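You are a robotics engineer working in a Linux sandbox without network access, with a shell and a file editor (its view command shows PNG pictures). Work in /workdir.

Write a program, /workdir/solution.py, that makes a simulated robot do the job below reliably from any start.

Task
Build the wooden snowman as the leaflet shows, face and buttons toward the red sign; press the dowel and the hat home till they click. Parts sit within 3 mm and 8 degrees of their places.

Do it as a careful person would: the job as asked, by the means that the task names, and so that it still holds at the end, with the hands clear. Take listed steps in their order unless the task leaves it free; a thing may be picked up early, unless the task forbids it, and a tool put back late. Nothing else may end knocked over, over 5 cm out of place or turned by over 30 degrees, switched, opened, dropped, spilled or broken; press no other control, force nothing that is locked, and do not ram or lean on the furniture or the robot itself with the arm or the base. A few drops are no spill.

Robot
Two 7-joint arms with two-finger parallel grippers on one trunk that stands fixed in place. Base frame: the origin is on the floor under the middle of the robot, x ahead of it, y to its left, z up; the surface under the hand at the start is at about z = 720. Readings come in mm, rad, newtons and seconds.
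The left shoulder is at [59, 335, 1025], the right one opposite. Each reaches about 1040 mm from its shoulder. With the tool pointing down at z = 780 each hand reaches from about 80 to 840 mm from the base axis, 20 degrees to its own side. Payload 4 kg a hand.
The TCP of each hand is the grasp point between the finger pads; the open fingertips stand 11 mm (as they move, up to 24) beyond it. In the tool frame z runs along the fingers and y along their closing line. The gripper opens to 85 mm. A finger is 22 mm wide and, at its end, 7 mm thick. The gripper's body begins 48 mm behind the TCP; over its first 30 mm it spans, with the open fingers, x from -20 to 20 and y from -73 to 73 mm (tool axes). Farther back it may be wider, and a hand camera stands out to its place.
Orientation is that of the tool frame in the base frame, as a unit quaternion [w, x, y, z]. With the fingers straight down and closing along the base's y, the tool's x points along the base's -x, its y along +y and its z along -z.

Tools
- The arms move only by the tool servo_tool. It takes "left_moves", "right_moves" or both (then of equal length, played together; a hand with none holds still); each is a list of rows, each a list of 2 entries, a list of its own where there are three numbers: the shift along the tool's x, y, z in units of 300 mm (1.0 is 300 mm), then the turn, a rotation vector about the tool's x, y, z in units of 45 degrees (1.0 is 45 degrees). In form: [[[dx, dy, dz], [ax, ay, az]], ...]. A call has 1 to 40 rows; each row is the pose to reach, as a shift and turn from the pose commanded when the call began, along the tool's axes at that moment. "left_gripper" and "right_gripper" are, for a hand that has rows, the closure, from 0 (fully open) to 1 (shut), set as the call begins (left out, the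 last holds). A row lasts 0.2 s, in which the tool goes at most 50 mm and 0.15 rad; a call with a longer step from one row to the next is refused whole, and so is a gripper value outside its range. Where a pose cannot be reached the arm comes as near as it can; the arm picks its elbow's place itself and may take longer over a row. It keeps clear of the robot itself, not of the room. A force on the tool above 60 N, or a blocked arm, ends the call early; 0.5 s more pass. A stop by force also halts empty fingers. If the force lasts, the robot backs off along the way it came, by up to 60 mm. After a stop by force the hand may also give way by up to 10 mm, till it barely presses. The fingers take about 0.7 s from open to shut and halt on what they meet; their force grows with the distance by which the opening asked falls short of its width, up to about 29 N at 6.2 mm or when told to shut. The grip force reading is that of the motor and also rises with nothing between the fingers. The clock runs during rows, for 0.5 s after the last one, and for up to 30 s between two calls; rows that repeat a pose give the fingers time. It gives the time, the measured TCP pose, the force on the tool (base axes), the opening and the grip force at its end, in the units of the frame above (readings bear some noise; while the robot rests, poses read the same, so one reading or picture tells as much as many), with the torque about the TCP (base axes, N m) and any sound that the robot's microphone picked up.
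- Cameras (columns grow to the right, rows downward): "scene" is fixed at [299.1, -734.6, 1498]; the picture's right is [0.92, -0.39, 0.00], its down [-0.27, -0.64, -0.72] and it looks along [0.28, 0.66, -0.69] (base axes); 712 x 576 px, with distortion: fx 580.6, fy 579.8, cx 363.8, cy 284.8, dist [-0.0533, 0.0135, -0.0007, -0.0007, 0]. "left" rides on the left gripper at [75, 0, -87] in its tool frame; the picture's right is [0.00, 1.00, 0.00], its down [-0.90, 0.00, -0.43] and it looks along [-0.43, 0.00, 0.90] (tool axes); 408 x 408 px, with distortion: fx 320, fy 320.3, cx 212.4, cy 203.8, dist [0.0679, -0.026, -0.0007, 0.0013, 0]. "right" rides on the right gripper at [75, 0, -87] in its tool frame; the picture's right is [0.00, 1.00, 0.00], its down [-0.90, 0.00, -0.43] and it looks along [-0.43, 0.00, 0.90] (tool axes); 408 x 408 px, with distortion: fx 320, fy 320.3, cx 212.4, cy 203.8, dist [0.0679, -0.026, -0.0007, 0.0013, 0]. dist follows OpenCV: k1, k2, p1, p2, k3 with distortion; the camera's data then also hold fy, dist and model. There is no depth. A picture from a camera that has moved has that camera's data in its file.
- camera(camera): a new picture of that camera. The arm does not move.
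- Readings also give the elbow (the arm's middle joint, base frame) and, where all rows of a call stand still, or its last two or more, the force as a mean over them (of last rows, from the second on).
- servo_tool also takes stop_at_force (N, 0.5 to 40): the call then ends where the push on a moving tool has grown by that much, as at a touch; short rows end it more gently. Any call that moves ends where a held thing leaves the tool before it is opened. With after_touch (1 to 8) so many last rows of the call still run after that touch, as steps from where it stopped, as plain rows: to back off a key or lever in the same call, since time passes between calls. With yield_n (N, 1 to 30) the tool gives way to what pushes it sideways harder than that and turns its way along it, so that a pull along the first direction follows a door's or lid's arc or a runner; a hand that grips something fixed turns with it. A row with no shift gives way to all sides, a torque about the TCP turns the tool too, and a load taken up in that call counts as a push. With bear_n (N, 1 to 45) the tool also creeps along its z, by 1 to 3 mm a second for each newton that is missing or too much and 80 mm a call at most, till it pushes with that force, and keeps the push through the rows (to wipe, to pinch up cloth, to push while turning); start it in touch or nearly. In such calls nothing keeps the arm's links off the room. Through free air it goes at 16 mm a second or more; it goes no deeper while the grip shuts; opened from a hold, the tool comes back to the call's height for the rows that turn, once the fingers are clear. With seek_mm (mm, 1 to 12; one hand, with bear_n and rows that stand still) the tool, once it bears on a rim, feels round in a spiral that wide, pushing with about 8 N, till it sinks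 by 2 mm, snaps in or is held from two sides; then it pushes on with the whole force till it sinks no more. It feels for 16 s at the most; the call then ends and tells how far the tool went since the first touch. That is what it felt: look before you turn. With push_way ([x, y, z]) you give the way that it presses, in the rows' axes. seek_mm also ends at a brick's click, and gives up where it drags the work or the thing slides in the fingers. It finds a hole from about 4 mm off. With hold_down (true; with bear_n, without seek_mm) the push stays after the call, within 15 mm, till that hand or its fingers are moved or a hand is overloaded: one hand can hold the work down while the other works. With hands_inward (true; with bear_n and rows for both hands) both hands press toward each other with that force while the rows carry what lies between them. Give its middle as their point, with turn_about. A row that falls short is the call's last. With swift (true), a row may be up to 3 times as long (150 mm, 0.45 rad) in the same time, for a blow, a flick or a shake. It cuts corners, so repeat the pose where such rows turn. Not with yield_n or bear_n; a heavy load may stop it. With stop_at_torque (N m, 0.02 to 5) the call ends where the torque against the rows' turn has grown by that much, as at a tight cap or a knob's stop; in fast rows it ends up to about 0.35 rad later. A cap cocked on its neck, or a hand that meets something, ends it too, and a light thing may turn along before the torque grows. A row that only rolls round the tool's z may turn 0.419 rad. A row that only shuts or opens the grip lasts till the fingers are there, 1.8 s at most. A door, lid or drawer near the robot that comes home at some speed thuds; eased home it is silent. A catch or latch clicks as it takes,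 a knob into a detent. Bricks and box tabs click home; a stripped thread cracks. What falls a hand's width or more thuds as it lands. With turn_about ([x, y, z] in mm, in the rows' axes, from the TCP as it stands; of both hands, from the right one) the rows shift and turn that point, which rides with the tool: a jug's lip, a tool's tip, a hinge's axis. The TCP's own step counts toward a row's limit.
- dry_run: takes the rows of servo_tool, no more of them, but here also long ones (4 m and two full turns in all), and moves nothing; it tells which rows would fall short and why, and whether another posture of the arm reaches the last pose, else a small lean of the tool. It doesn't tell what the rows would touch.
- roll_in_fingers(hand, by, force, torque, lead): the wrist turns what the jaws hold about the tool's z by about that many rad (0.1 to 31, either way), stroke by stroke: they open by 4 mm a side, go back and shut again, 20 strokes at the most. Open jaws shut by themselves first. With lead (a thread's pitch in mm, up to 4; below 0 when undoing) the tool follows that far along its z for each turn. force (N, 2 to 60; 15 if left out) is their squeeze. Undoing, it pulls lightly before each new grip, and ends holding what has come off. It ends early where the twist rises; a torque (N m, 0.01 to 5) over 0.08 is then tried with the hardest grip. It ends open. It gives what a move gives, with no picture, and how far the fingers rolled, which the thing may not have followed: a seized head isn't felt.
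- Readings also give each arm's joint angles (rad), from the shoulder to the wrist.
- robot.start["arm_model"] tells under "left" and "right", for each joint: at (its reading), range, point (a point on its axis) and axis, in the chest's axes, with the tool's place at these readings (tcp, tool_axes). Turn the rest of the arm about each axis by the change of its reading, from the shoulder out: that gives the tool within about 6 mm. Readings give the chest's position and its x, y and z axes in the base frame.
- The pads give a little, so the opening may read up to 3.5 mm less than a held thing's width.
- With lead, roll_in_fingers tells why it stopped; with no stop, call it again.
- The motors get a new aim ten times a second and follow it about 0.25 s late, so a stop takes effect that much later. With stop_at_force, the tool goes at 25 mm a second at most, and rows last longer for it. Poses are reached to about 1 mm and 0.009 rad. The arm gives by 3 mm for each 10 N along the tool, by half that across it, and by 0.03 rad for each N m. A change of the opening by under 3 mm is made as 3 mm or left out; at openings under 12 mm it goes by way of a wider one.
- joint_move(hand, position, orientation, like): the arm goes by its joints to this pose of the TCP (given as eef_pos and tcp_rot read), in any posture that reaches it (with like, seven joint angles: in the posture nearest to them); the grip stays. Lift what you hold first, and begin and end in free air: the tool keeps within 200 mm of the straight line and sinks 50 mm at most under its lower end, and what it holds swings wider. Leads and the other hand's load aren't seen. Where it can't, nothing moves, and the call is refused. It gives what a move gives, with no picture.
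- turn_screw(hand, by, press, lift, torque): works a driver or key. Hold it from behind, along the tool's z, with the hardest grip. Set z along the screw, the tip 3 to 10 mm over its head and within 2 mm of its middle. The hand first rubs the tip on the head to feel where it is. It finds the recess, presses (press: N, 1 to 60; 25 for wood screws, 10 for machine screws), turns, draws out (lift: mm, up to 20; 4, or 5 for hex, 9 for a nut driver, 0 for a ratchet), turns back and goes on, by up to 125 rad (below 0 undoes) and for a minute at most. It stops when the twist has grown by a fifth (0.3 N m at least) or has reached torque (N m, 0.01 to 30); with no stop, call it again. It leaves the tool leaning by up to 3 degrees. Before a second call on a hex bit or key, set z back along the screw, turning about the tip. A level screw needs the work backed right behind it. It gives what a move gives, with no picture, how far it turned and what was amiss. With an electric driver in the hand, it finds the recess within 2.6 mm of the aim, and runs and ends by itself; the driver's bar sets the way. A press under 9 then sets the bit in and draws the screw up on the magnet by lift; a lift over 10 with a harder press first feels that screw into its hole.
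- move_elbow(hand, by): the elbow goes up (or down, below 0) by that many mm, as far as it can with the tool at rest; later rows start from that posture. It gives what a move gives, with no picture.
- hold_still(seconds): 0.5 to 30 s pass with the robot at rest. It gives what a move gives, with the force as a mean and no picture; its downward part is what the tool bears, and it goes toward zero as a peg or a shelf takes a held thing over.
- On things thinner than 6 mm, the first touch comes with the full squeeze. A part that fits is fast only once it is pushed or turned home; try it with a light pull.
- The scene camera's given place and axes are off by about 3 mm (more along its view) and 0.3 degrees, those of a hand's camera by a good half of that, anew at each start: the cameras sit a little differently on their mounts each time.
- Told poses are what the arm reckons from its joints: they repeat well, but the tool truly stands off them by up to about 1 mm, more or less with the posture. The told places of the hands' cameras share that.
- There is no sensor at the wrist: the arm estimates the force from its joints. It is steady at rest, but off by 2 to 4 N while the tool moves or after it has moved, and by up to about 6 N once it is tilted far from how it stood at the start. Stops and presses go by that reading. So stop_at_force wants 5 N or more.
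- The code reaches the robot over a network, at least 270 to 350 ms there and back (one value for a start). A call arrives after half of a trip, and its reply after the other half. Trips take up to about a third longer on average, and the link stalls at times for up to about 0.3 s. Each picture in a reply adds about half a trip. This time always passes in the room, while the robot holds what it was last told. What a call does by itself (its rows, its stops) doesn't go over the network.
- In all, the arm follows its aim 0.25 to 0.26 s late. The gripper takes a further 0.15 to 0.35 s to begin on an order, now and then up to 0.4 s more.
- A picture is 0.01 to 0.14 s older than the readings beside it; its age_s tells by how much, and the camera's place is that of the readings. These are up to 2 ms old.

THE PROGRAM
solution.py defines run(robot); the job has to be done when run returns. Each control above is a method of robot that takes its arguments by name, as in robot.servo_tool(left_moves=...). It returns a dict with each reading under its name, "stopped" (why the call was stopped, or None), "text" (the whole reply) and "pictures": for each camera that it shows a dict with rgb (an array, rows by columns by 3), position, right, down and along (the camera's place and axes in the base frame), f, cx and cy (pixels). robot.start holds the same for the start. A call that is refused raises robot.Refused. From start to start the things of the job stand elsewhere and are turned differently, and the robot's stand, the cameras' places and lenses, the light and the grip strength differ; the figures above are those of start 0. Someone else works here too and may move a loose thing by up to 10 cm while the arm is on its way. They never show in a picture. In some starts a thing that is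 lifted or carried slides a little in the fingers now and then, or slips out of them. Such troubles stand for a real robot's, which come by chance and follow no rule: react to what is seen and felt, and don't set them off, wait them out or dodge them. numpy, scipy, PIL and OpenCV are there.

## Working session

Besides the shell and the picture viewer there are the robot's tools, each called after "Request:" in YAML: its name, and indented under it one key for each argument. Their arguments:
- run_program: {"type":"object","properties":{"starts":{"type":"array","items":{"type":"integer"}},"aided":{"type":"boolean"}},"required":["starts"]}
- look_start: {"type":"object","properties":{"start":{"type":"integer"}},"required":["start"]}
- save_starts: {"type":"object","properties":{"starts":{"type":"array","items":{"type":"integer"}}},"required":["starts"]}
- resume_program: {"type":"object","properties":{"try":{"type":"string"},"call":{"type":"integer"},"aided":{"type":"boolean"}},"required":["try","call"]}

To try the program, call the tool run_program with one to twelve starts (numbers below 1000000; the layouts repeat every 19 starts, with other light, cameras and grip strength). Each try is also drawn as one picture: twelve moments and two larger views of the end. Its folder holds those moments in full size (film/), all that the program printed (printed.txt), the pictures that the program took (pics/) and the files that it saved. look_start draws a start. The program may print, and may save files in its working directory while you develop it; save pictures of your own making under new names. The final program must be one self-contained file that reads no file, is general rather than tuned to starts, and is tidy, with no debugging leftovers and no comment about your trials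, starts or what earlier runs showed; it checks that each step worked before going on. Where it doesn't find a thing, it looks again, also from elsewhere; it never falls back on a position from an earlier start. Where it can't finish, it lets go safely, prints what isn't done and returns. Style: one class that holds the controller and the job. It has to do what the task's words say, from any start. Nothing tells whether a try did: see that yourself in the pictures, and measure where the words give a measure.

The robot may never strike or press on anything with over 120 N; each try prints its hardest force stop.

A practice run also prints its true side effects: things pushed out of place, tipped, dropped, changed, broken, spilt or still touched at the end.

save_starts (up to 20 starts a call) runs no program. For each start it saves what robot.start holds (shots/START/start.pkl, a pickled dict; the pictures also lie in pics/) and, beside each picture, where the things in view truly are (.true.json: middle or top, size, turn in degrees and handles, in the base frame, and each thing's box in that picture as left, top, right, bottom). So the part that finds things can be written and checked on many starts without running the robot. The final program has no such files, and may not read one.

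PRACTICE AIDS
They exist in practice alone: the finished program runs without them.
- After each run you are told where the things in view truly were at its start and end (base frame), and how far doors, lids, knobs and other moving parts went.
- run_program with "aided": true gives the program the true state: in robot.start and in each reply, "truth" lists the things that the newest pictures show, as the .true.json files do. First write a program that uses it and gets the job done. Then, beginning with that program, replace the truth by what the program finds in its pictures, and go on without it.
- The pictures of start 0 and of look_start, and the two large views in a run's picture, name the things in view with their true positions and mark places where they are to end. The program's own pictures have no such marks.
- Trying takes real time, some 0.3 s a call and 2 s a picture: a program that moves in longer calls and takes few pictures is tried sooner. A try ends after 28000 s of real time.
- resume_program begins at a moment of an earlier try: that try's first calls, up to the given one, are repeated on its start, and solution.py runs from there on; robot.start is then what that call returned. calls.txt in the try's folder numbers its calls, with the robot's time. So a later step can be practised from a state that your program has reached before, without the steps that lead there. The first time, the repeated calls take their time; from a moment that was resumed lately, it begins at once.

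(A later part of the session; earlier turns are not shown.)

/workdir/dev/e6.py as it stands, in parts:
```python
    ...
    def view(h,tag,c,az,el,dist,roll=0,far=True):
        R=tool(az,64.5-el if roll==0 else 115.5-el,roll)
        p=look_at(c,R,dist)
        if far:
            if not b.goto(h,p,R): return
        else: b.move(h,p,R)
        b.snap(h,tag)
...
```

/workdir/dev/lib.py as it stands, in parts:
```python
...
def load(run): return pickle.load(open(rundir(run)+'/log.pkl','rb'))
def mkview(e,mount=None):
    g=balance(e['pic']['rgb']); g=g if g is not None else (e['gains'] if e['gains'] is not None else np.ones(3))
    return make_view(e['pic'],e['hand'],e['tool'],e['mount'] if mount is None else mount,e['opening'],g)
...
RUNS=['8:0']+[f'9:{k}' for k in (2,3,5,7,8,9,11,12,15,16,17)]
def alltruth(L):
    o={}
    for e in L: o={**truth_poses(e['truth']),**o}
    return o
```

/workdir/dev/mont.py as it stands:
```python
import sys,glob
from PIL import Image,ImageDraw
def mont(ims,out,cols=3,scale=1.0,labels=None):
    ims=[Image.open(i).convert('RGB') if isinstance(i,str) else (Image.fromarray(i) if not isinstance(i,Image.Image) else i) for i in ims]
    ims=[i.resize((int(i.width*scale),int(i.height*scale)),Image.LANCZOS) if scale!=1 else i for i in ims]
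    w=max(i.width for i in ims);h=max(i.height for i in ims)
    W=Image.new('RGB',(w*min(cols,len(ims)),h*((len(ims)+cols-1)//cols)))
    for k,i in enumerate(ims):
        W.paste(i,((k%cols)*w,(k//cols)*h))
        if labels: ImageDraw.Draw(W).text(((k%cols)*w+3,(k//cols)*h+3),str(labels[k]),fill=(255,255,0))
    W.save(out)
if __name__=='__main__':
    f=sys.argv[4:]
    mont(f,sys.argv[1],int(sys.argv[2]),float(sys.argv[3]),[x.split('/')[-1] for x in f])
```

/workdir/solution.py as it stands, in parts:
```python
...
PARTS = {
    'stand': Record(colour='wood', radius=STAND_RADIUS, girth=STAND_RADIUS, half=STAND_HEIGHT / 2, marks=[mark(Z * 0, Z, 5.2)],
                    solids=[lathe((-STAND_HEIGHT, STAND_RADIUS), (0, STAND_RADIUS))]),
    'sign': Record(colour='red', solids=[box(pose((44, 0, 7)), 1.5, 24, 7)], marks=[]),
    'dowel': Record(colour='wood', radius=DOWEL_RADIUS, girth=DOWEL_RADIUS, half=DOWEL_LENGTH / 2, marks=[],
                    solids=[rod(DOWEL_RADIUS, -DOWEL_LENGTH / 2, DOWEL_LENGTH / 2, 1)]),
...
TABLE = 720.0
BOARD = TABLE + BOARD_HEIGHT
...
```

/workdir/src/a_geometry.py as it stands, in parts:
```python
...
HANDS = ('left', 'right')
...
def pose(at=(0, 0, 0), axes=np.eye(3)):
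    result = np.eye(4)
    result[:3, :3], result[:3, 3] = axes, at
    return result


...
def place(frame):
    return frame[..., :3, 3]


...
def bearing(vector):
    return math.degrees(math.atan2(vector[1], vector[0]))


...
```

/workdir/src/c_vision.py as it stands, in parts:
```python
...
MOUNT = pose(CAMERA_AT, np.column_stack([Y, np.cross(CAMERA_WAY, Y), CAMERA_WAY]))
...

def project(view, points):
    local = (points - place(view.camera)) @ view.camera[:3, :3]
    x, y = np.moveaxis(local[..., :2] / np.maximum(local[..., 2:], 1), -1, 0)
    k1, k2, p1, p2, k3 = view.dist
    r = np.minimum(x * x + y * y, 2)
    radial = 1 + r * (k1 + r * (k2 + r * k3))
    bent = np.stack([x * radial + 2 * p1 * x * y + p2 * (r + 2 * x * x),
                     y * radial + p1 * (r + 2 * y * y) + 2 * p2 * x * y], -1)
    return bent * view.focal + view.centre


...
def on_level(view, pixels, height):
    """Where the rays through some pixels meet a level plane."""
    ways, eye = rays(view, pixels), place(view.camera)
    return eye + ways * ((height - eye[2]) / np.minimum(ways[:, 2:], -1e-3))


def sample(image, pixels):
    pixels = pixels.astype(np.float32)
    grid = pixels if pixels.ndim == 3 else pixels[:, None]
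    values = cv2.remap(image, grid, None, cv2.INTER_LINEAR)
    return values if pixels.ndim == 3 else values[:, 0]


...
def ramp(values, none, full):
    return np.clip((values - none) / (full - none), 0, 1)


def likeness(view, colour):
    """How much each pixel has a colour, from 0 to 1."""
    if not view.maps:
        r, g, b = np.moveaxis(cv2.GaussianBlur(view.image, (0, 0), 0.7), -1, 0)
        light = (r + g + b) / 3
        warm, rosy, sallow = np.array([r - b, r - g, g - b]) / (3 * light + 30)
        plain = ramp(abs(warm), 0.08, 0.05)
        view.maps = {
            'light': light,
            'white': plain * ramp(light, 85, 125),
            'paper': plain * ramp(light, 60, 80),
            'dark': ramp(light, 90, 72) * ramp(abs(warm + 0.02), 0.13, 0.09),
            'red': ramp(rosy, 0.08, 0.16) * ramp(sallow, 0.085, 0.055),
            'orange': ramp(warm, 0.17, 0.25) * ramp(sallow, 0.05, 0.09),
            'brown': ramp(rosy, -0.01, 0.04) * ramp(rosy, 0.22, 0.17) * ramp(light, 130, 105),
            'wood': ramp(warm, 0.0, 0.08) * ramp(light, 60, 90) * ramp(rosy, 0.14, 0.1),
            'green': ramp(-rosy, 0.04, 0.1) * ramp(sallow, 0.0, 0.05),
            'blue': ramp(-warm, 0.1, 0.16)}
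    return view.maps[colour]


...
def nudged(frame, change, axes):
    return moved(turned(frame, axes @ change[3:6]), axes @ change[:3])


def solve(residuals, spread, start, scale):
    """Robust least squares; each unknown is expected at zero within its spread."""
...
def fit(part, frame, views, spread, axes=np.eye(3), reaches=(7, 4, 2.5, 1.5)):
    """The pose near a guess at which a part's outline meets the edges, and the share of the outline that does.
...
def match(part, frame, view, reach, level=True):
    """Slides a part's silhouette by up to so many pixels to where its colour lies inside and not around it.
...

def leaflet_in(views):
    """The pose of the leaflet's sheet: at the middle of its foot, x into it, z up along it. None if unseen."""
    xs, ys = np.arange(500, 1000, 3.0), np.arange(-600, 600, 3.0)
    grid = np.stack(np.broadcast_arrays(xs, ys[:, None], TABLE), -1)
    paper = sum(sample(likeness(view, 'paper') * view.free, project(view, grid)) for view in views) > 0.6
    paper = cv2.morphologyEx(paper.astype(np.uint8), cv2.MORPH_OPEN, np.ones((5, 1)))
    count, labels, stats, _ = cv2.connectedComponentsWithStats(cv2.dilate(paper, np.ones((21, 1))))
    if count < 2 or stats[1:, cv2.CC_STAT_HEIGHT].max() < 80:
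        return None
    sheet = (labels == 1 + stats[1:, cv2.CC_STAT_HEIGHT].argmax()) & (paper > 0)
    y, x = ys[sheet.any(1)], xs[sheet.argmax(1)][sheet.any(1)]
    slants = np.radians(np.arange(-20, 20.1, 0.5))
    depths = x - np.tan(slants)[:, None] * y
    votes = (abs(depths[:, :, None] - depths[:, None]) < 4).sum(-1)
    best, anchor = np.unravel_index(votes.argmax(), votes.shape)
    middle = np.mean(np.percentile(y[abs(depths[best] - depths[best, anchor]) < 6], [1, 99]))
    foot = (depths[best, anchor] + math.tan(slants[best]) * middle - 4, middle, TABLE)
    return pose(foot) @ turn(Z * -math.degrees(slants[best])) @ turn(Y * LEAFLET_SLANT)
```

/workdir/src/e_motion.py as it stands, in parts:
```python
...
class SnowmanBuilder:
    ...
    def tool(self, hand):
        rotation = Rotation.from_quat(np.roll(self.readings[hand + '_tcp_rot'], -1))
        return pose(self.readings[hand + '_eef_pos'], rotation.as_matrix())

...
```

```bash
cd /workdir && python - <<'EOF'
s=open('src/c_vision.py').read()
s=s.replace("plain = ramp(abs(warm), 0.08, 0.05)","plain = ramp(abs(warm + 0.015), 0.09, 0.06)")
s=s.replace("'orange': ramp(warm, 0.17, 0.25) * ramp(sallow, 0.05, 0.09)","'orange': ramp(warm, 0.1, 0.2) * ramp(rosy, 0.08, 0.13) * ramp(sallow, 0.03, 0.07)")
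s=s.replace("'wood': ramp(warm, 0.0, 0.08)","'wood': ramp(warm, -0.02, 0.07)")
s=s.replace("""    xs, ys = np.arange(500, 1000, 3.0), np.arange(-600, 600, 3.0)
    grid = np.stack(np.broadcast_arrays(xs, ys[:, None], TABLE), -1)
    paper = sum(sample(likeness(view, 'paper') * view.free, project(view, grid)) for view in views) > 0.6
    paper = cv2.morphologyEx(paper.astype(np.uint8), cv2.MORPH_OPEN, np.ones((5, 1)))
""","""    xs, ys = FLOOR_PLAN[0, :, 0], FLOOR_PLAN[:, 0, 1]
    paper = cv2.morphologyEx(from_above(views, 'paper', TABLE) * (xs > 500), cv2.MORPH_OPEN, np.ones((4, 4)))
""")
s=s.replace("def leaflet_in(",'''def from_above(views, colour, height):
    """Where on the floor plan the views show a colour at this height."""
    pixels = [project(view, FLOOR_PLAN + Z * height) for view in views]
    shown = sum(sample(likeness(view, colour) * view.free, at) for view, at in zip(views, pixels))
    return (shown > 0.5 * sum(sample(view.free, at) for view, at in zip(views, pixels)) + 0.1).astype(np.uint8)


def board_in(views):
    """The corners of the project board, or None if it is unseen."""
    blue = cv2.morphologyEx(from_above(views, 'blue', BOARD), cv2.MORPH_OPEN, np.ones((9, 9)))
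    points = FLOOR_PLAN[blue > 0][:, :2].astype(np.float32)
    return cv2.boxPoints(cv2.minAreaRect(points)) if len(points) > 1000 else None


def leaflet_in(''')
s=s.replace("\n\n\ndef project(","\nFLOOR_PLAN = np.stack(np.broadcast_arrays(np.arange(300, 1000, 3.0), np.arange(-700, 700, 3.0)[:, None], 0), -1)\n\n\ndef project(",1)
open('src/c_vision.py','w').write(s)
EOF
cat > dev/t_cal.py <<'EOF'
exec(open('/workdir/dev/lib.py').read())
for r in RUNS:
    L=load(r); W=alltruth(L); V=[mkview(e) for e in L if e['tag']=='survey']
    lf=leaflet_in(V); tr=[t for e in L for t in e['truth'] if 'leaflet' in t['name']][0]; b=board_in(V)-place(W['stand'])[:2]
    print(f"{r:5s} leaf {place(lf)[:2].round()-tr['centre'][:2]} {bearing(lf[:3,0])-90-tr['yaw']:.0f} board",b.min(0).round(),b.max(0).round())
    for h in HANDS:
        E=[e for e in L if e['tag']=='cal' and e['hand']==h]; Vs=[mkview(e) for e in E]
        F=[fit(PARTS['stand'],match(PARTS['stand'],W['stand'],v,25)[1],[v],[3,3,3,0,0,0]) for v in Vs]
        holes=[place(f@pose(Z*10)) for f,s in F]; px=[project(v,p) for v,p in zip(Vs,holes)]
        top=place(W['stand'])+Z*10; n=4
        def res(x,idx=range(n)):
            return np.concatenate([(project(Record(**{**vars(Vs[i]),'camera':Vs[i].tool@nudged(MOUNT,x,np.eye(3))}),top+x[6:9])-px[i])/0.6 for i in idx])
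        x=solve(res,np.array([1.7,1.7,1.7,.17,.17,.17,9,9,.3]),np.zeros(9),20)
        out=[]
        for v,p in zip(Vs,px):
            v.camera=v.tool@nudged(MOUNT,x,np.eye(3)); out.append((on_level(v,p,746)[0]-top-x[6:9])[:2].round(1))
        zs=[place(fit(PARTS['stand'],W['stand'],[v],[3,3,3,0,0,0])[0])[2]-736 for v in Vs]
        sg=[bearing(fit(PARTS['sign'],match(PARTS['sign'],W['sign'],v,8)[1],[v],[2,2,.5,0,0,5])[0][:3,0])%360-180 for v in Vs]
        print('   ',h[0],x[:3].round(1),x[3:6],x[6:9].round(1),'res',*out,'z',np.round(zs,1),'sign',np.round(sg,1))
EOF
python dev/t_cal.py
```

```text
8:0   leaf [-92.  11.] 0 board [-163. -437.] [125. 436.]
    l [-0.3  1.1 -0.2] [-0.06 -0.02 -0.03] [-1.  -0.7 -0. ] res [0.1 0.1] [-0.1 -0. ] [ 0.1 -0.1] [-0.1  0.1] [ 0.3 -0.2] [ 0.4 -0.2] z [-2.6 -3.6 -2.4 -2.1 -2.2 -2.7] sign [-0.1 -0.1 -0.1 -0.4 -0.  -0.1]
    r [-0.8  2.6 -0.1] [-0.06  0.12 -0.04] [ 2.4 -1.8 -0. ] res [-0.6 -0.3] [-0.1 -0.9] [-2.2  2.3] [ 4.7 -4.3] [-0.8 -0.5] z [ 2.1  1.7  1.6 -0.   1.9] sign [-0.1 -0.1 -0.1 -0.  -0.2]
9:2   leaf [-93.   8.] 1 board [-163. -434.] [125. 433.]
    l [-1.5 -0.6 -0.7] [ 0.02 -0.03  0.01] [-1.1 -0.8 -0. ] res [-0.1  0. ] [ 0. -0.] [ 0. -0.] [-0.1  0.1] [-0.  -0.3] [-0.9 -0.3] z [-4.1 -5.  -3.3 -3.  -3.2 -4.3] sign [ 0.   0.  -0.1 -0.1  0.1 -0. ]
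    r [-0.4  1.8 -0.2] [-0.05 -0.04 -0.02] [-0.2 -0.2 -0. ] res [0.1 0.1] [-0.  0.] [ 0.1 -0.1] [-0.1 -0. ] [-0.8 -0.3] z [ 0.3 -0.4  0.3 -0.1 -0.6] sign [-0.4 -0.3 -0.3 -0.2 -0.2]
9:3   leaf [-91.   1.] 2 board [-167. -440.] [128. 438.]
    l [ 1.1 -1.3  0.5] [-0.04  0.05 -0.02] [-0.1  0.   0. ] res [0.2 0.3] [-0.  -0.2] [-0.   0.1] [ 0.  -0.1] [ 0.5 -0.9] [-0.2 -0.1] z [1.3 1.2 0.8 0.7 1.7 1.1] sign [ 0.2  0.1  0.  -0.1  0.   0.1]
    r [-0.7 -0.6 -0.3] [ 0.07 -0.05  0.03] [-0.2  0.1 -0. ] res [ 0.2 -0.2] [0. 0.] [-0.2 -0. ] [0.1 0.1] [-0.   0.3] [-0.3 -0.3] z [1.4 0.3 0.3 0.3 0.5 0.4] sign [0.3 0.3 0.1 0.5 0.1 0.3]
9:5   leaf [-90.  14.] 0 board [-163. -437.] [125. 439.]
    l [-1.1  1.8 -0.5] [-0.06 -0.04 -0.03] [-0.5 -0.2 -0. ] res [0.1 0.1] [-0.1  0. ] [-0.  -0.1] [0.  0.1] [-0.1  0.1] [-0.6  0.6] z [-0.3 -0.6  0.2  0.6  0.2 -0.3] sign [-0.1  0.  -0.2 -0.2  0.1 -0. ]
    r [-0.6  0.6 -0.3] [-0.01 -0.05 -0.  ] [-0.2 -0.5 -0. ] res [0.1 0. ] [-0.1 -0. ] [0.  0.1] [ 0.  -0.1] [-0.5  0.1] z [-1.  -1.5 -0.6 -0.6 -1.2] sign [0.1 0.1 0.2 0.3 0.1]
9:7   leaf [-98.  97.] 0 board [-160. -436.] [128. 437.]
    l [-1.9  0.2 -0.9] [-0.06 -0.08 -0.03] [-0.1 -0.5 -0. ] res [0.3 0.2] [-0.  -0.1] [-0.1  0.1] [-0.1 -0.1] [0.  1.3] [-0.6 -0. ] z [ 0.3 -0.3 -0.4 -0.1  0.2 -0.5] sign [ 0.1  0.2  0.1 -0.1 -0.3 -0. ]
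    r [-1.9 -0.8 -0.8] [-0.09 -0.04 -0.04] [ 0.3 -0.9 -0. ] res [-0.3  0.4] [ 0.3 -0. ] [-0.  -0.3] [-0.2  0.2] [-0.5 -1.3] [-1.2 -0.2] z [1.1 1.  1.2 1.2 1.6 0.8] sign [ 0.1 -0.1  0.1  0.1  0.  -0.1]
9:8   leaf [-92.   4.] 0 board [-166. -434.] [125. 436.]
    l [ 1.3 -1.6  0.6] [ 0.05 -0.02  0.02] [ 0.8 -1.1  0. ] res [ 0.2 -0.2] [-0.1  0.1] [-0.2 -0. ] [ 0.2 -0.1] [-0.   0.1] [ 0.9 -1.4] z [2.1 2.1 1.7 1.7 2.2 3.7] sign [-0.3 -0.2 -0.2 -0.1 -0.1 -0.2]
    r [-0.   0.6 -0. ] [-0.03 -0.05 -0.01] [-1.5  0.5 -0. ] res [0.2 0.2] [-0.1 -0.1] [-0.1  0.1] [0.1 0. ] [-0.6  0. ] z [-2.6 -3.9 -2.4 -2.  -3.1] sign [-0.1  0.  -0.   0.  -0.1]
9:9   leaf [-94.   6.] 0 board [-169. -439.] [129. 441.]
    l [-2.1  1.2 -1. ] [-0.09 -0.07 -0.04] [-0.4 -0.2 -0. ] res [0.2 0.2] [-0.1 -0. ] [-0.1 -0.1] [0.1 0. ] [-0.3  0.3] [-0.2  0.3] z [ 0.2 -0.3  0.  -0.   0.  -0. ] sign [-0.1 -0.1 -0.  -0.2 -0.   0. ]
    r [-0.1 -1.1 -0.1] [0.01 0.   0.01] [-1.2 -0.4 -0. ] res [-0.   0.1] [-0.1  0.1] [ 0.5 -0. ] [-0.4 -0.3] [-0.8  0.2] z [-0.  -0.3  0.2 -0.4 -0.2] sign [ 0.2  0.   0.1 -0.   0. ]
9:11  leaf [-89.  58.] -0 board [-163. -437.] [125. 439.]
    l [-0.2  1.  -0.1] [-0.04  0.02 -0.02] [-0.2 -0.3 -0. ] res [-0.   0.2] [0.1 0.1] [-0.3 -0.1] [ 0.3 -0.2] [-0.2 -0.3] [ 0.1 -0. ] z [1.5 1.5 1.  1.4 1.7 1.9] sign [ 0.   0.2  0.1 -0.2  0.1 -0. ]
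    r [-0.3  0.3 -0.2] [-0.07 -0.08 -0.03] [-0.1 -0.9 -0. ] res [0.1 0.4] [-0.1 -0.1] [ 0.1 -0.1] [-0.2 -0. ] [-0.6  0.5] z [0.6 0.9 1.1 0.7 0.7] sign [-0.1  0.  -0.2 -0.   0. ]
9:12  leaf [-89.   1.] 0 board [-163. -435.] [128. 438.]
    l [-0.6 -0.2 -0.3] [-0.07 -0.08 -0.03] [ 0.1 -0.1 -0. ] res [0.4 0.1] [-0.1 -0.1] [0.  0.1] [-0.1  0. ] [-0.  -0.4] [-0.3 -0.3] z [1.2 1.2 1.1 1.2 1.4 1.4] sign [ 0.1 -0.   0.1 -0.   0.1 -0.2]
    r [-0.9 -0.3 -0.4] [-0.07 -0.08 -0.03] [ 0.1 -0.1 -0. ] res [0.1 0.4] [-0.1 -0.2] [0.  0.1] [-0.  -0.1] [-0.2 -0.3] z [ 0.4  0.2  0.4  0.1 -0.1] sign [-0.1 -0.2 -0.4 -0.1 -0.2]
9:15  leaf [-91.  -2.] -0 board [-163. -436.] [128. 443.]
    l [ 0.4 -0.1  0.8] [0.29 0.32 0.15] [6.5 2.4 0. ] res [-2.  -0.6] [ 0.5 -0.6] [14.4 -5.6] [-2.2  0.9] [-4.6  2.2] [-2.9 -0.8] z [ 2.3  0.4 -2.9 -4.6 -1.9  0.2] sign [ 0.   0.1 -0.3 -0.4  0.2  0.1]
    r [0.2 1.8 0.1] [-0.04 -0.05 -0.02] [-1.1  0.5  0. ] res [0.2 0.1] [-0.1 -0.1] [-0.1  0.1] [0.2 0. ] [ 0.  -0.2] [-0.2  0.4] z [-1.6 -2.1 -1.4 -1.  -1.1 -1.5] sign [0.2 0.2 0.3 0.3 0.2 0.2]
9:16  leaf [-92.   7.] -0 board [-163. -435.] [125. 438.]
    l [ 0.1 -2.   0.1] [-0.03 -0.01 -0.01] [0.8 0.2 0. ] res [0.3 0.3] [-0.1 -0.1] [0. 0.] [0. 0.] [-0.2 -0. ] [-0.7  0.1] z [1.8 1.9 1.6 1.2 1.9 1.5] sign [-0.2 -0.  -0.3 -0.3 -0.1 -0.2]
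    r [-0.5  2.  -0.2] [-0.08 -0.02 -0.04] [-0.1 -0.2 -0. ] res [-0.   0.2] [ 0.  -0.1] [-0.1  0. ] [0.1 0. ] [ 0.3 -0.1] z [-0.3 -1.  -0.2 -0.4 -0.4] sign [-0.1 -0.3 -0.1  0.1 -0.2]
9:17  leaf [-93.  -2.] 0 board [-166. -440.] [125. 436.]
    l [0.6 0.2 0.3] [-0.03 -0.   -0.01] [ 0.1 -0.2  0. ] res [0.1 0.1] [-0. -0.] [-0.1  0. ] [ 0.1 -0.1] [-0.5 -0.2] [-1.   0.9] z [-0.9 -1.4 -0.6 -0.5 -0.6 -1.4] sign [-0.1  0.1 -0.  -0.2  0.1 -0.1]
    r [ 0.9 -1.2  0.5] [-0.04 -0.07 -0.02] [ 0.4 -0.8  0. ] res [0.2 0.5] [-0.  -0.1] [ 0.  -0.2] [-0.   0.1] [-1.   0.1] z [1.3 1.4 1.4 1.1 0.9] sign [-0.2 -0.3 -0.4 -0.2 -0.2]
```

```bash
cd /workdir && wc -l src/* dev/* && cat src/a_geometry.py src/b_parts.py
```

```text
  225 src/a_geometry.py
  104 src/b_parts.py
  319 src/c_vision.py
  195 src/e_motion.py
   79 dev/base.py
   28 dev/base2.py
    5 dev/build.sh
   24 dev/camlib.py
   13 dev/e1.py
   38 dev/e2.py
   25 dev/e3.py
   33 dev/e4.py
   27 dev/e5.py
   40 dev/e6.py
   37 dev/hook.py
   52 dev/lib.py
   14 dev/mont.py
    8 dev/show.py
   19 dev/t_cal.py
   24 dev/t_col.py
   12 dev/t_det.py
   13 dev/t_fit.py
   18 dev/t_kin.py
   15 dev/t_mount.py
   23 dev/x1.py
 1390 total
"""Builds the wooden snowman of the leaflet with two arms and their hand cameras.

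Lengths are in mm and angles in degrees, joint angles apart. A pose is a 4 x 4 matrix in the base frame.
Every part has its z along its bore or peg and goes home along its -z; its x is the snowman's front.
"""
import itertools
import math
from types import SimpleNamespace as Record

import cv2
import numpy as np
from scipy.spatial.transform import Rotation

HANDS = ('left', 'right')
OTHER = {'left': 'right', 'right': 'left'}
SIDE = {'left': 1, 'right': -1}
X, Y, Z = np.eye(3)


# ---------------------------------------------------------------- poses

def pose(at=(0, 0, 0), axes=np.eye(3)):
    result = np.eye(4)
    result[:3, :3], result[:3, 3] = axes, at
    return result


def turn(vector):
    """The pose of a turn by a rotation vector."""
    return pose(axes=Rotation.from_rotvec(vector, degrees=True).as_matrix())


def turn_of(frame):
    return Rotation.from_matrix(frame[..., :3, :3]).as_rotvec(degrees=True)


def place(frame):
    return frame[..., :3, 3]


def inverse(frame):
    return pose(-frame[:3, :3].T @ place(frame), frame[:3, :3].T)


def carried(frame, points):
    """Points given in a frame, or in each of several, as seen from outside it."""
    return points @ np.swapaxes(frame[..., :3, :3], -1, -2) + place(frame)[..., None, :]


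def moved(frame, by):
    return pose(by) @ frame


def turned(frame, vector, about=None):
    about = place(frame) if about is None else about
    return pose(about) @ turn(vector) @ pose(-about) @ frame


def norm(vector):
    return np.linalg.norm(vector, axis=-1)


def unit(vector):
    return vector / (norm(vector)[..., None] + 1e-12)


def wrapped(angle):
    return (angle + 180) % 360 - 180


def bearing(vector):
    return math.degrees(math.atan2(vector[1], vector[0]))


def heading(azimuth, elevation=0):
    a, e = math.radians(azimuth), math.radians(elevation)
    return np.array([math.cos(a) * math.cos(e), math.sin(a) * math.cos(e), math.sin(e)])


def swing(start, end):
    """The rotation vector of the shortest turn from one direction to another."""
    axis = np.cross(start, end)
    return unit(axis) * math.degrees(math.atan2(norm(axis), start @ end))


def along(at, z_axis, x_near=X):
    """The pose at a point with this z axis and its x axis as near as can be to x_near."""
    z_axis = unit(np.asarray(z_axis, float))
    y_axis = np.cross(z_axis, x_near)
    y_axis = unit(y_axis if norm(y_axis) > 1e-6 else np.cross(z_axis, Y))
    return pose(at, np.column_stack([np.cross(y_axis, z_axis), y_axis, z_axis]))


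def line(start, end, step, laps=0):
    """Tool poses on a straight way, in steps that one row can make, with so many added rolls about the fingers."""
    lean = swing(start[:3, 2], end[:3, 2])
    roll = turn_of(inverse(turned(start, lean)) @ end)[2] + 360 * laps
    shift = place(end) - place(start)
    count = max(1, math.ceil(norm(shift) / step), math.ceil(math.hypot(norm(lean), roll) / min(8, 1 + step / 3)))
    return [moved(turned(start, lean * k), shift * k) @ turn(Z * roll * k) for k in np.arange(1, count + 1) / count]


def viewpoint(target, distance, axes, rise=8):
    """The tool pose with these axes whose camera has a point so far off, so many degrees over the picture's middle."""
    ray = turn(Y * rise)[:3, :3] @ CAMERA_WAY
    return pose(target - axes @ (CAMERA_AT + ray * distance), axes)


DOWN = turn(Y * 180)


def tool(at, azimuth=0, tilt=0, roll=0):
    """A tool pose whose fingers lean toward an azimuth; its camera is below at roll 0 and on top at 180."""
    return pose(at) @ turn(Z * azimuth) @ turn(Y * -tilt) @ DOWN @ turn(Z * roll)


# ---------------------------------------------------------------- arm and gripper

FULL_OPENING = 85.0
CAMERA_AT = np.array([75.0, 0, -87])
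CAMERA_WAY = unit(np.array([-0.43, 0, 0.903]))
EASY_JOINTS = np.array([-0.3, 0.55, -0.65, 1.45, 0.35, 1.33, 0])


def arm_of(model, chest):
    axes = unit(np.array(model['axis']) @ chest[:3, :3].T)
    cross = np.array([np.cross(np.eye(3), axis) for axis in axes])
    at_tool = chest @ pose(model['tcp'], Rotation.from_matrix(np.array(model['tool_axes']).T).as_matrix())
    return Record(zero=np.array(model['at']), limits=np.array(model['range']), axes=axes, cross=cross,
                  points=carried(chest, np.array(model['point'])), tool=at_tool)


def forward(arm, joints):
    """The tool's pose, and a point on each joint's axis with its direction, for one posture or many."""
    batch = joints.shape[:-1]
    rotation, offset = np.broadcast_to(np.eye(3), batch + (3, 3)), np.zeros(batch + (3,))
    points, axes = np.empty(batch + (7, 3)), np.empty(batch + (7, 3))
    for i in range(7):
        points[..., i, :] = rotation @ arm.points[i] + offset
        axes[..., i, :] = rotation @ arm.axes[i]
        angle = (joints[..., i] - arm.zero[i])[..., None, None]
        cross = arm.cross[i]
        rotation = rotation @ (np.eye(3) + np.sin(angle) * cross + (1 - np.cos(angle)) * (cross @ cross))
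        offset = points[..., i, :] - rotation @ arm.points[i]
    frame = np.zeros(batch + (4, 4))
    frame[..., :3, :3], frame[..., :3, 3], frame[..., 3, 3] = rotation, offset, 1
    return frame @ arm.tool, points, axes


def jacobian(frame, points, axes, length):
    levers = np.cross(axes, place(frame)[..., None, :] - points) / length
    return np.swapaxes(np.concatenate([levers, axes], -1), -1, -2)


def joint_step(arm, joints, goal, pull=0.0):
    """The least change of the joints toward a pose, drawn toward an easy posture by pull; and the miss."""
    frame, points, axes = forward(arm, joints)
    rotation = goal[..., :3, :3] @ np.swapaxes(frame[..., :3, :3], -1, -2)
    miss = np.concatenate([(place(goal) - place(frame)) / 300, np.radians(turn_of(rotation))], -1)
    jac = jacobian(frame, points, axes, 300)
    flipped = np.swapaxes(jac, -1, -2)
    solver = flipped @ np.linalg.inv(jac @ flipped + 1e-4 * np.eye(6))
    drift = (pull * (EASY_JOINTS - joints) * [1, 1, 1, 1, 0.2, 1, 0])[..., None]
    change = (solver @ (miss[..., None] - jac @ drift) + drift)[..., 0]
    return change * np.minimum(1, 0.3 / (abs(change).max(-1, keepdims=True) + 1e-9)), norm(miss)


def joint_room(arm, joints):
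    """How far the nearest joint is from its limit, the straight elbow counting as one."""
    room = np.minimum(joints - arm.limits[:, 0], arm.limits[:, 1] - joints).min(-1)
    return np.minimum(room, joints[..., 3] - 0.3)


def postures(arm, goals):
    """An easy posture for each of the tool poses, and the room that its joints have (below 0: out of reach)."""
    goals = np.array(goals)
    joints = np.tile(EASY_JOINTS, (len(goals), 1))
    for _ in range(12):
        frame = forward(arm, joints)[0]
        roll = turn_of(np.swapaxes(frame[:, :3, :3], 1, 2) @ goals[:, :3, :3])[:, 2]
        joints[:, 6] += np.radians(roll) * np.sign(arm.axes[6] @ arm.tool[:3, 2])
        joints += joint_step(arm, joints, goals)[0]
    for pull in [0.25] * 25 + [0] * 5:
        change, miss = joint_step(arm, joints, goals, pull)
        joints += change
    joints = np.radians(wrapped(np.degrees(joints)))
    return joints, np.where(miss < 2e-3, joint_room(arm, joints), -1)


def followed(arm, joints, path):
    """The postures by which the servo follows a path, or None where it cannot."""
    result = []
    for goal in path:
        for _ in range(3):
            change, miss = joint_step(arm, joints, goal)
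            joints = joints + change
        if miss > 5e-3 or joint_room(arm, joints) < 0.03:
            return None
        result.append(joints)
    return np.array(result)


def fingertip(opening):
    """How far the fingertips stand beyond the TCP."""
    return math.sqrt(57.5 ** 2 - (opening / 2 - 5.7) ** 2) - 32.8


def gripper_balls(opening):
    """Balls (x, y, z, radius) in the tool frame that cover the fingers, the gripper, its camera and the wrist."""
    tip, half = fingertip(opening), opening / 2
    balls = [(0, 0, -69, 20), (0, 0, -110, 42), (0, 0, -150, 46), (-45, 0, -115, 16), (75, 0, -87, 22),
             (55, 0, -108, 16), (0, 0, -200, 46), (0, 0, -250, 46), (0, 0, -305, 52)]
    for side in (1, -1):
        balls += [(x, side * (half + 3.5), tip - back, 3.5) for x in (-7.5, 0, 7.5) for back in (3.5, 14, 25)]
        balls += [(0, side * (half + 13), tip - 44, 14), (0, side * (half / 2 + 26), -42, 18),
                  (0, side * (50 + half / 10), -62, 20), (0, side * 25, -69, 20), (45, side * 22, -162, 27)]
    return np.array(balls)


def arm_balls(arm, joints, in_tool):
    """The balls that cover the hand, with what it holds, and the forearm in each posture."""
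    frame, points, _ = forward(arm, joints)
    share = np.linspace(0.15, 1, 6)[:, None]
    forearm = points[..., 5:6, :] * (1 - share) + points[..., 3:4, :] * share
    return np.concatenate([carried(frame, in_tool[:, :3]), forearm], -2), np.r_[in_tool[:, 3], [52] * len(share)]


# ---------------------------------------------------------------- the kit's parts

RING = np.array([heading(a) for a in np.arange(0, 360, 7.5)])
DOWEL_LENGTH, DOWEL_RADIUS, DOWEL_SUNK = 156.0, 4.85, 14.0
TABLE, BOARD, LEAFLET_SLANT = 720.0, 726.0, 26.0
ARM_ELEVATION, NOSE_ELEVATION = 25.0, 0.0


def lathe(*profile):
    """Points of a convex body of revolution with these (z, radius) rings."""
    return np.concatenate([RING * radius + Z * z for z, radius in profile])


def rod(radius, start, end, chamfer):
    return lathe((start, radius - chamfer), (start + chamfer, radius), (end - chamfer, radius),
                 (end, radius - chamfer))


def box(frame, *half):
    return carried(frame, np.array(list(itertools.product((-1, 1), repeat=3))) * half)


def mark(at, normal, radius):
    """A round dark place on a surface: a hole or a dot of paint."""
    return Record(frame=along(at, normal), radius=radius)


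def dot(ball_radius, azimuth, elevation, radius):
    way = heading(azimuth, elevation)
    return mark(way * math.sqrt(ball_radius ** 2 - radius ** 2), way, radius)


def bore(half, radius):
    return [mark(Z * half, Z, radius), mark(-Z * half, -Z, radius)]


def ball(radius, half, dots):
    rings = [(z, math.sqrt(radius ** 2 - z ** 2)) for z in half * np.sin(np.linspace(-1, 1, 17)) / math.sin(1)]
    return Record(colour='white', radius=radius, girth=radius, half=half, solids=[lathe(*rings)],
                  marks=bore(half, 5.65) + [dot(radius, *spot) for spot in dots])


def twig():
    branches = [carried(along(Z * 19, (0, side * 10.5, 8)), rod(1.9, 0, 13.2, 0.4)) for side in (1, -1)]
    return Record(colour='brown', radius=3.25, girth=11.0, half=32.0, solids=[rod(3.25, -32.3, 31.3, 0.8)] + branches, marks=[])


TAILS = -145.0
SIGN_AT = pose((44, 0, 17))
PARTS = {
    'stand': Record(colour='wood', radius=52.0, girth=52.0, half=10.0, marks=[mark(Z * 10, Z, 5.2)],
                    solids=[lathe((10, 50.5))]),
    'sign': Record(colour='red', radius=7.0, girth=24.0, half=7.0, solids=[box(pose(), 1.5, 24, 7)], marks=[]),
    'dowel': Record(colour='wood', radius=DOWEL_RADIUS, girth=DOWEL_RADIUS, half=DOWEL_LENGTH / 2, marks=[],
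                    solids=[rod(DOWEL_RADIUS, -DOWEL_LENGTH / 2, DOWEL_LENGTH / 2, 1)]),
    'large ball': ball(28.0, 23.0, []),
    'buttoned ball': ball(23.0, 19.0, [(90, ARM_ELEVATION, 3.7), (-90, ARM_ELEVATION, 3.7),
                                       (0, 24, 2.5), (0, 0, 2.5), (0, -24, 2.5)]),
    'scarf': Record(colour='red', radius=20.0, girth=20.0, half=4.0, marks=bore(4, 5.5),
                    solids=[lathe(*[(4 * math.sin(a), 20 * math.cos(a)) for a in np.linspace(-1.3, 1.3, 11)])]
                    + [box(turn(Z * (TAILS + a)) @ pose(X * 22), 8, 3.5, 2) for a in (13, -13)]),
    'head': ball(19.0, 16.0, [(0, NOSE_ELEVATION, 3.5), (24, 25, 2.0), (-24, 25, 2.0), (37, -20, 1.3),
                              (-37, -20, 1.3), (19, -32, 1.3), (-19, -32, 1.3), (0, -35, 1.3)]),
    'brim': Record(colour='dark', radius=23.0, girth=23.0, half=2.5, marks=bore(2.5, 6), solids=[rod(23, -2.5, 2.5, 0.5)]),
    'crown': Record(colour='dark', radius=14.7, girth=14.7, half=13.0, marks=[], solids=[rod(14.7, -13, 13, 0.8)]),
    'nose': Record(colour='orange', radius=5.5, girth=5.5, half=20.0, marks=[],
                   solids=[lathe((-8.3, 5.5), (4.5, 5.5), (20.5, 1.5)), rod(3.2, -19.4, -7, 0.8)]),
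    'left twig': twig(),
    'right twig': twig(),
}
RAISED = {'brim': 11.5, 'nose': 16.0, 'left twig': 16.0, 'right twig': 16.0}


def distance_from(part, frame, points):
    """How far points lie outside the cylinder, or the ball, that holds a part."""
    local = (points - place(frame)) @ frame[:3, :3]
    gap = np.hypot(np.maximum(norm(local[..., :2]) - part.girth, 0), np.maximum(abs(local[..., 2]) - part.half, 0))
    return np.maximum(gap, norm(local) - part.radius) if part.colour == 'white' else gap


def balls_of(part, frame):
    """Balls (x, y, z, radius) that cover a part."""
    size = min(part.girth, part.half)
    centres = RING[::6] * (part.girth - size) if part.girth > part.half else \
        np.outer(np.linspace(-1, 1, 9) * (part.half - size), Z)
    return np.column_stack([carried(frame, centres), np.full(len(centres), size)])


def attitudes(name):
    """The ways in which a part may rest, each over the origin at the height of its middle."""
    part = PARTS[name]
    if name == 'scarf':
        return [pose(Z * (BOARD + part.half)) @ turn(Z * yaw) for yaw in range(0, 360, 15)]
    standing = [pose(Z * (BOARD + part.half))]
    lying = [along(Z * (BOARD + part.radius), heading(yaw), Z) for yaw in range(0, 360, 10)]
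    if name == 'dowel':
        return standing + [along(Z * (BOARD + part.radius), heading(yaw), Z) for yaw in range(0, 180, 4)]
    if name == 'crown':
        return standing + lying[:18:2]
    if name == 'brim':
        return [pose(Z * (BOARD + RAISED[name]))]
    return [pose(Z * (BOARD + RAISED[name]), frame[:3, :3]) for frame in lying] if name in RAISED else standing
```

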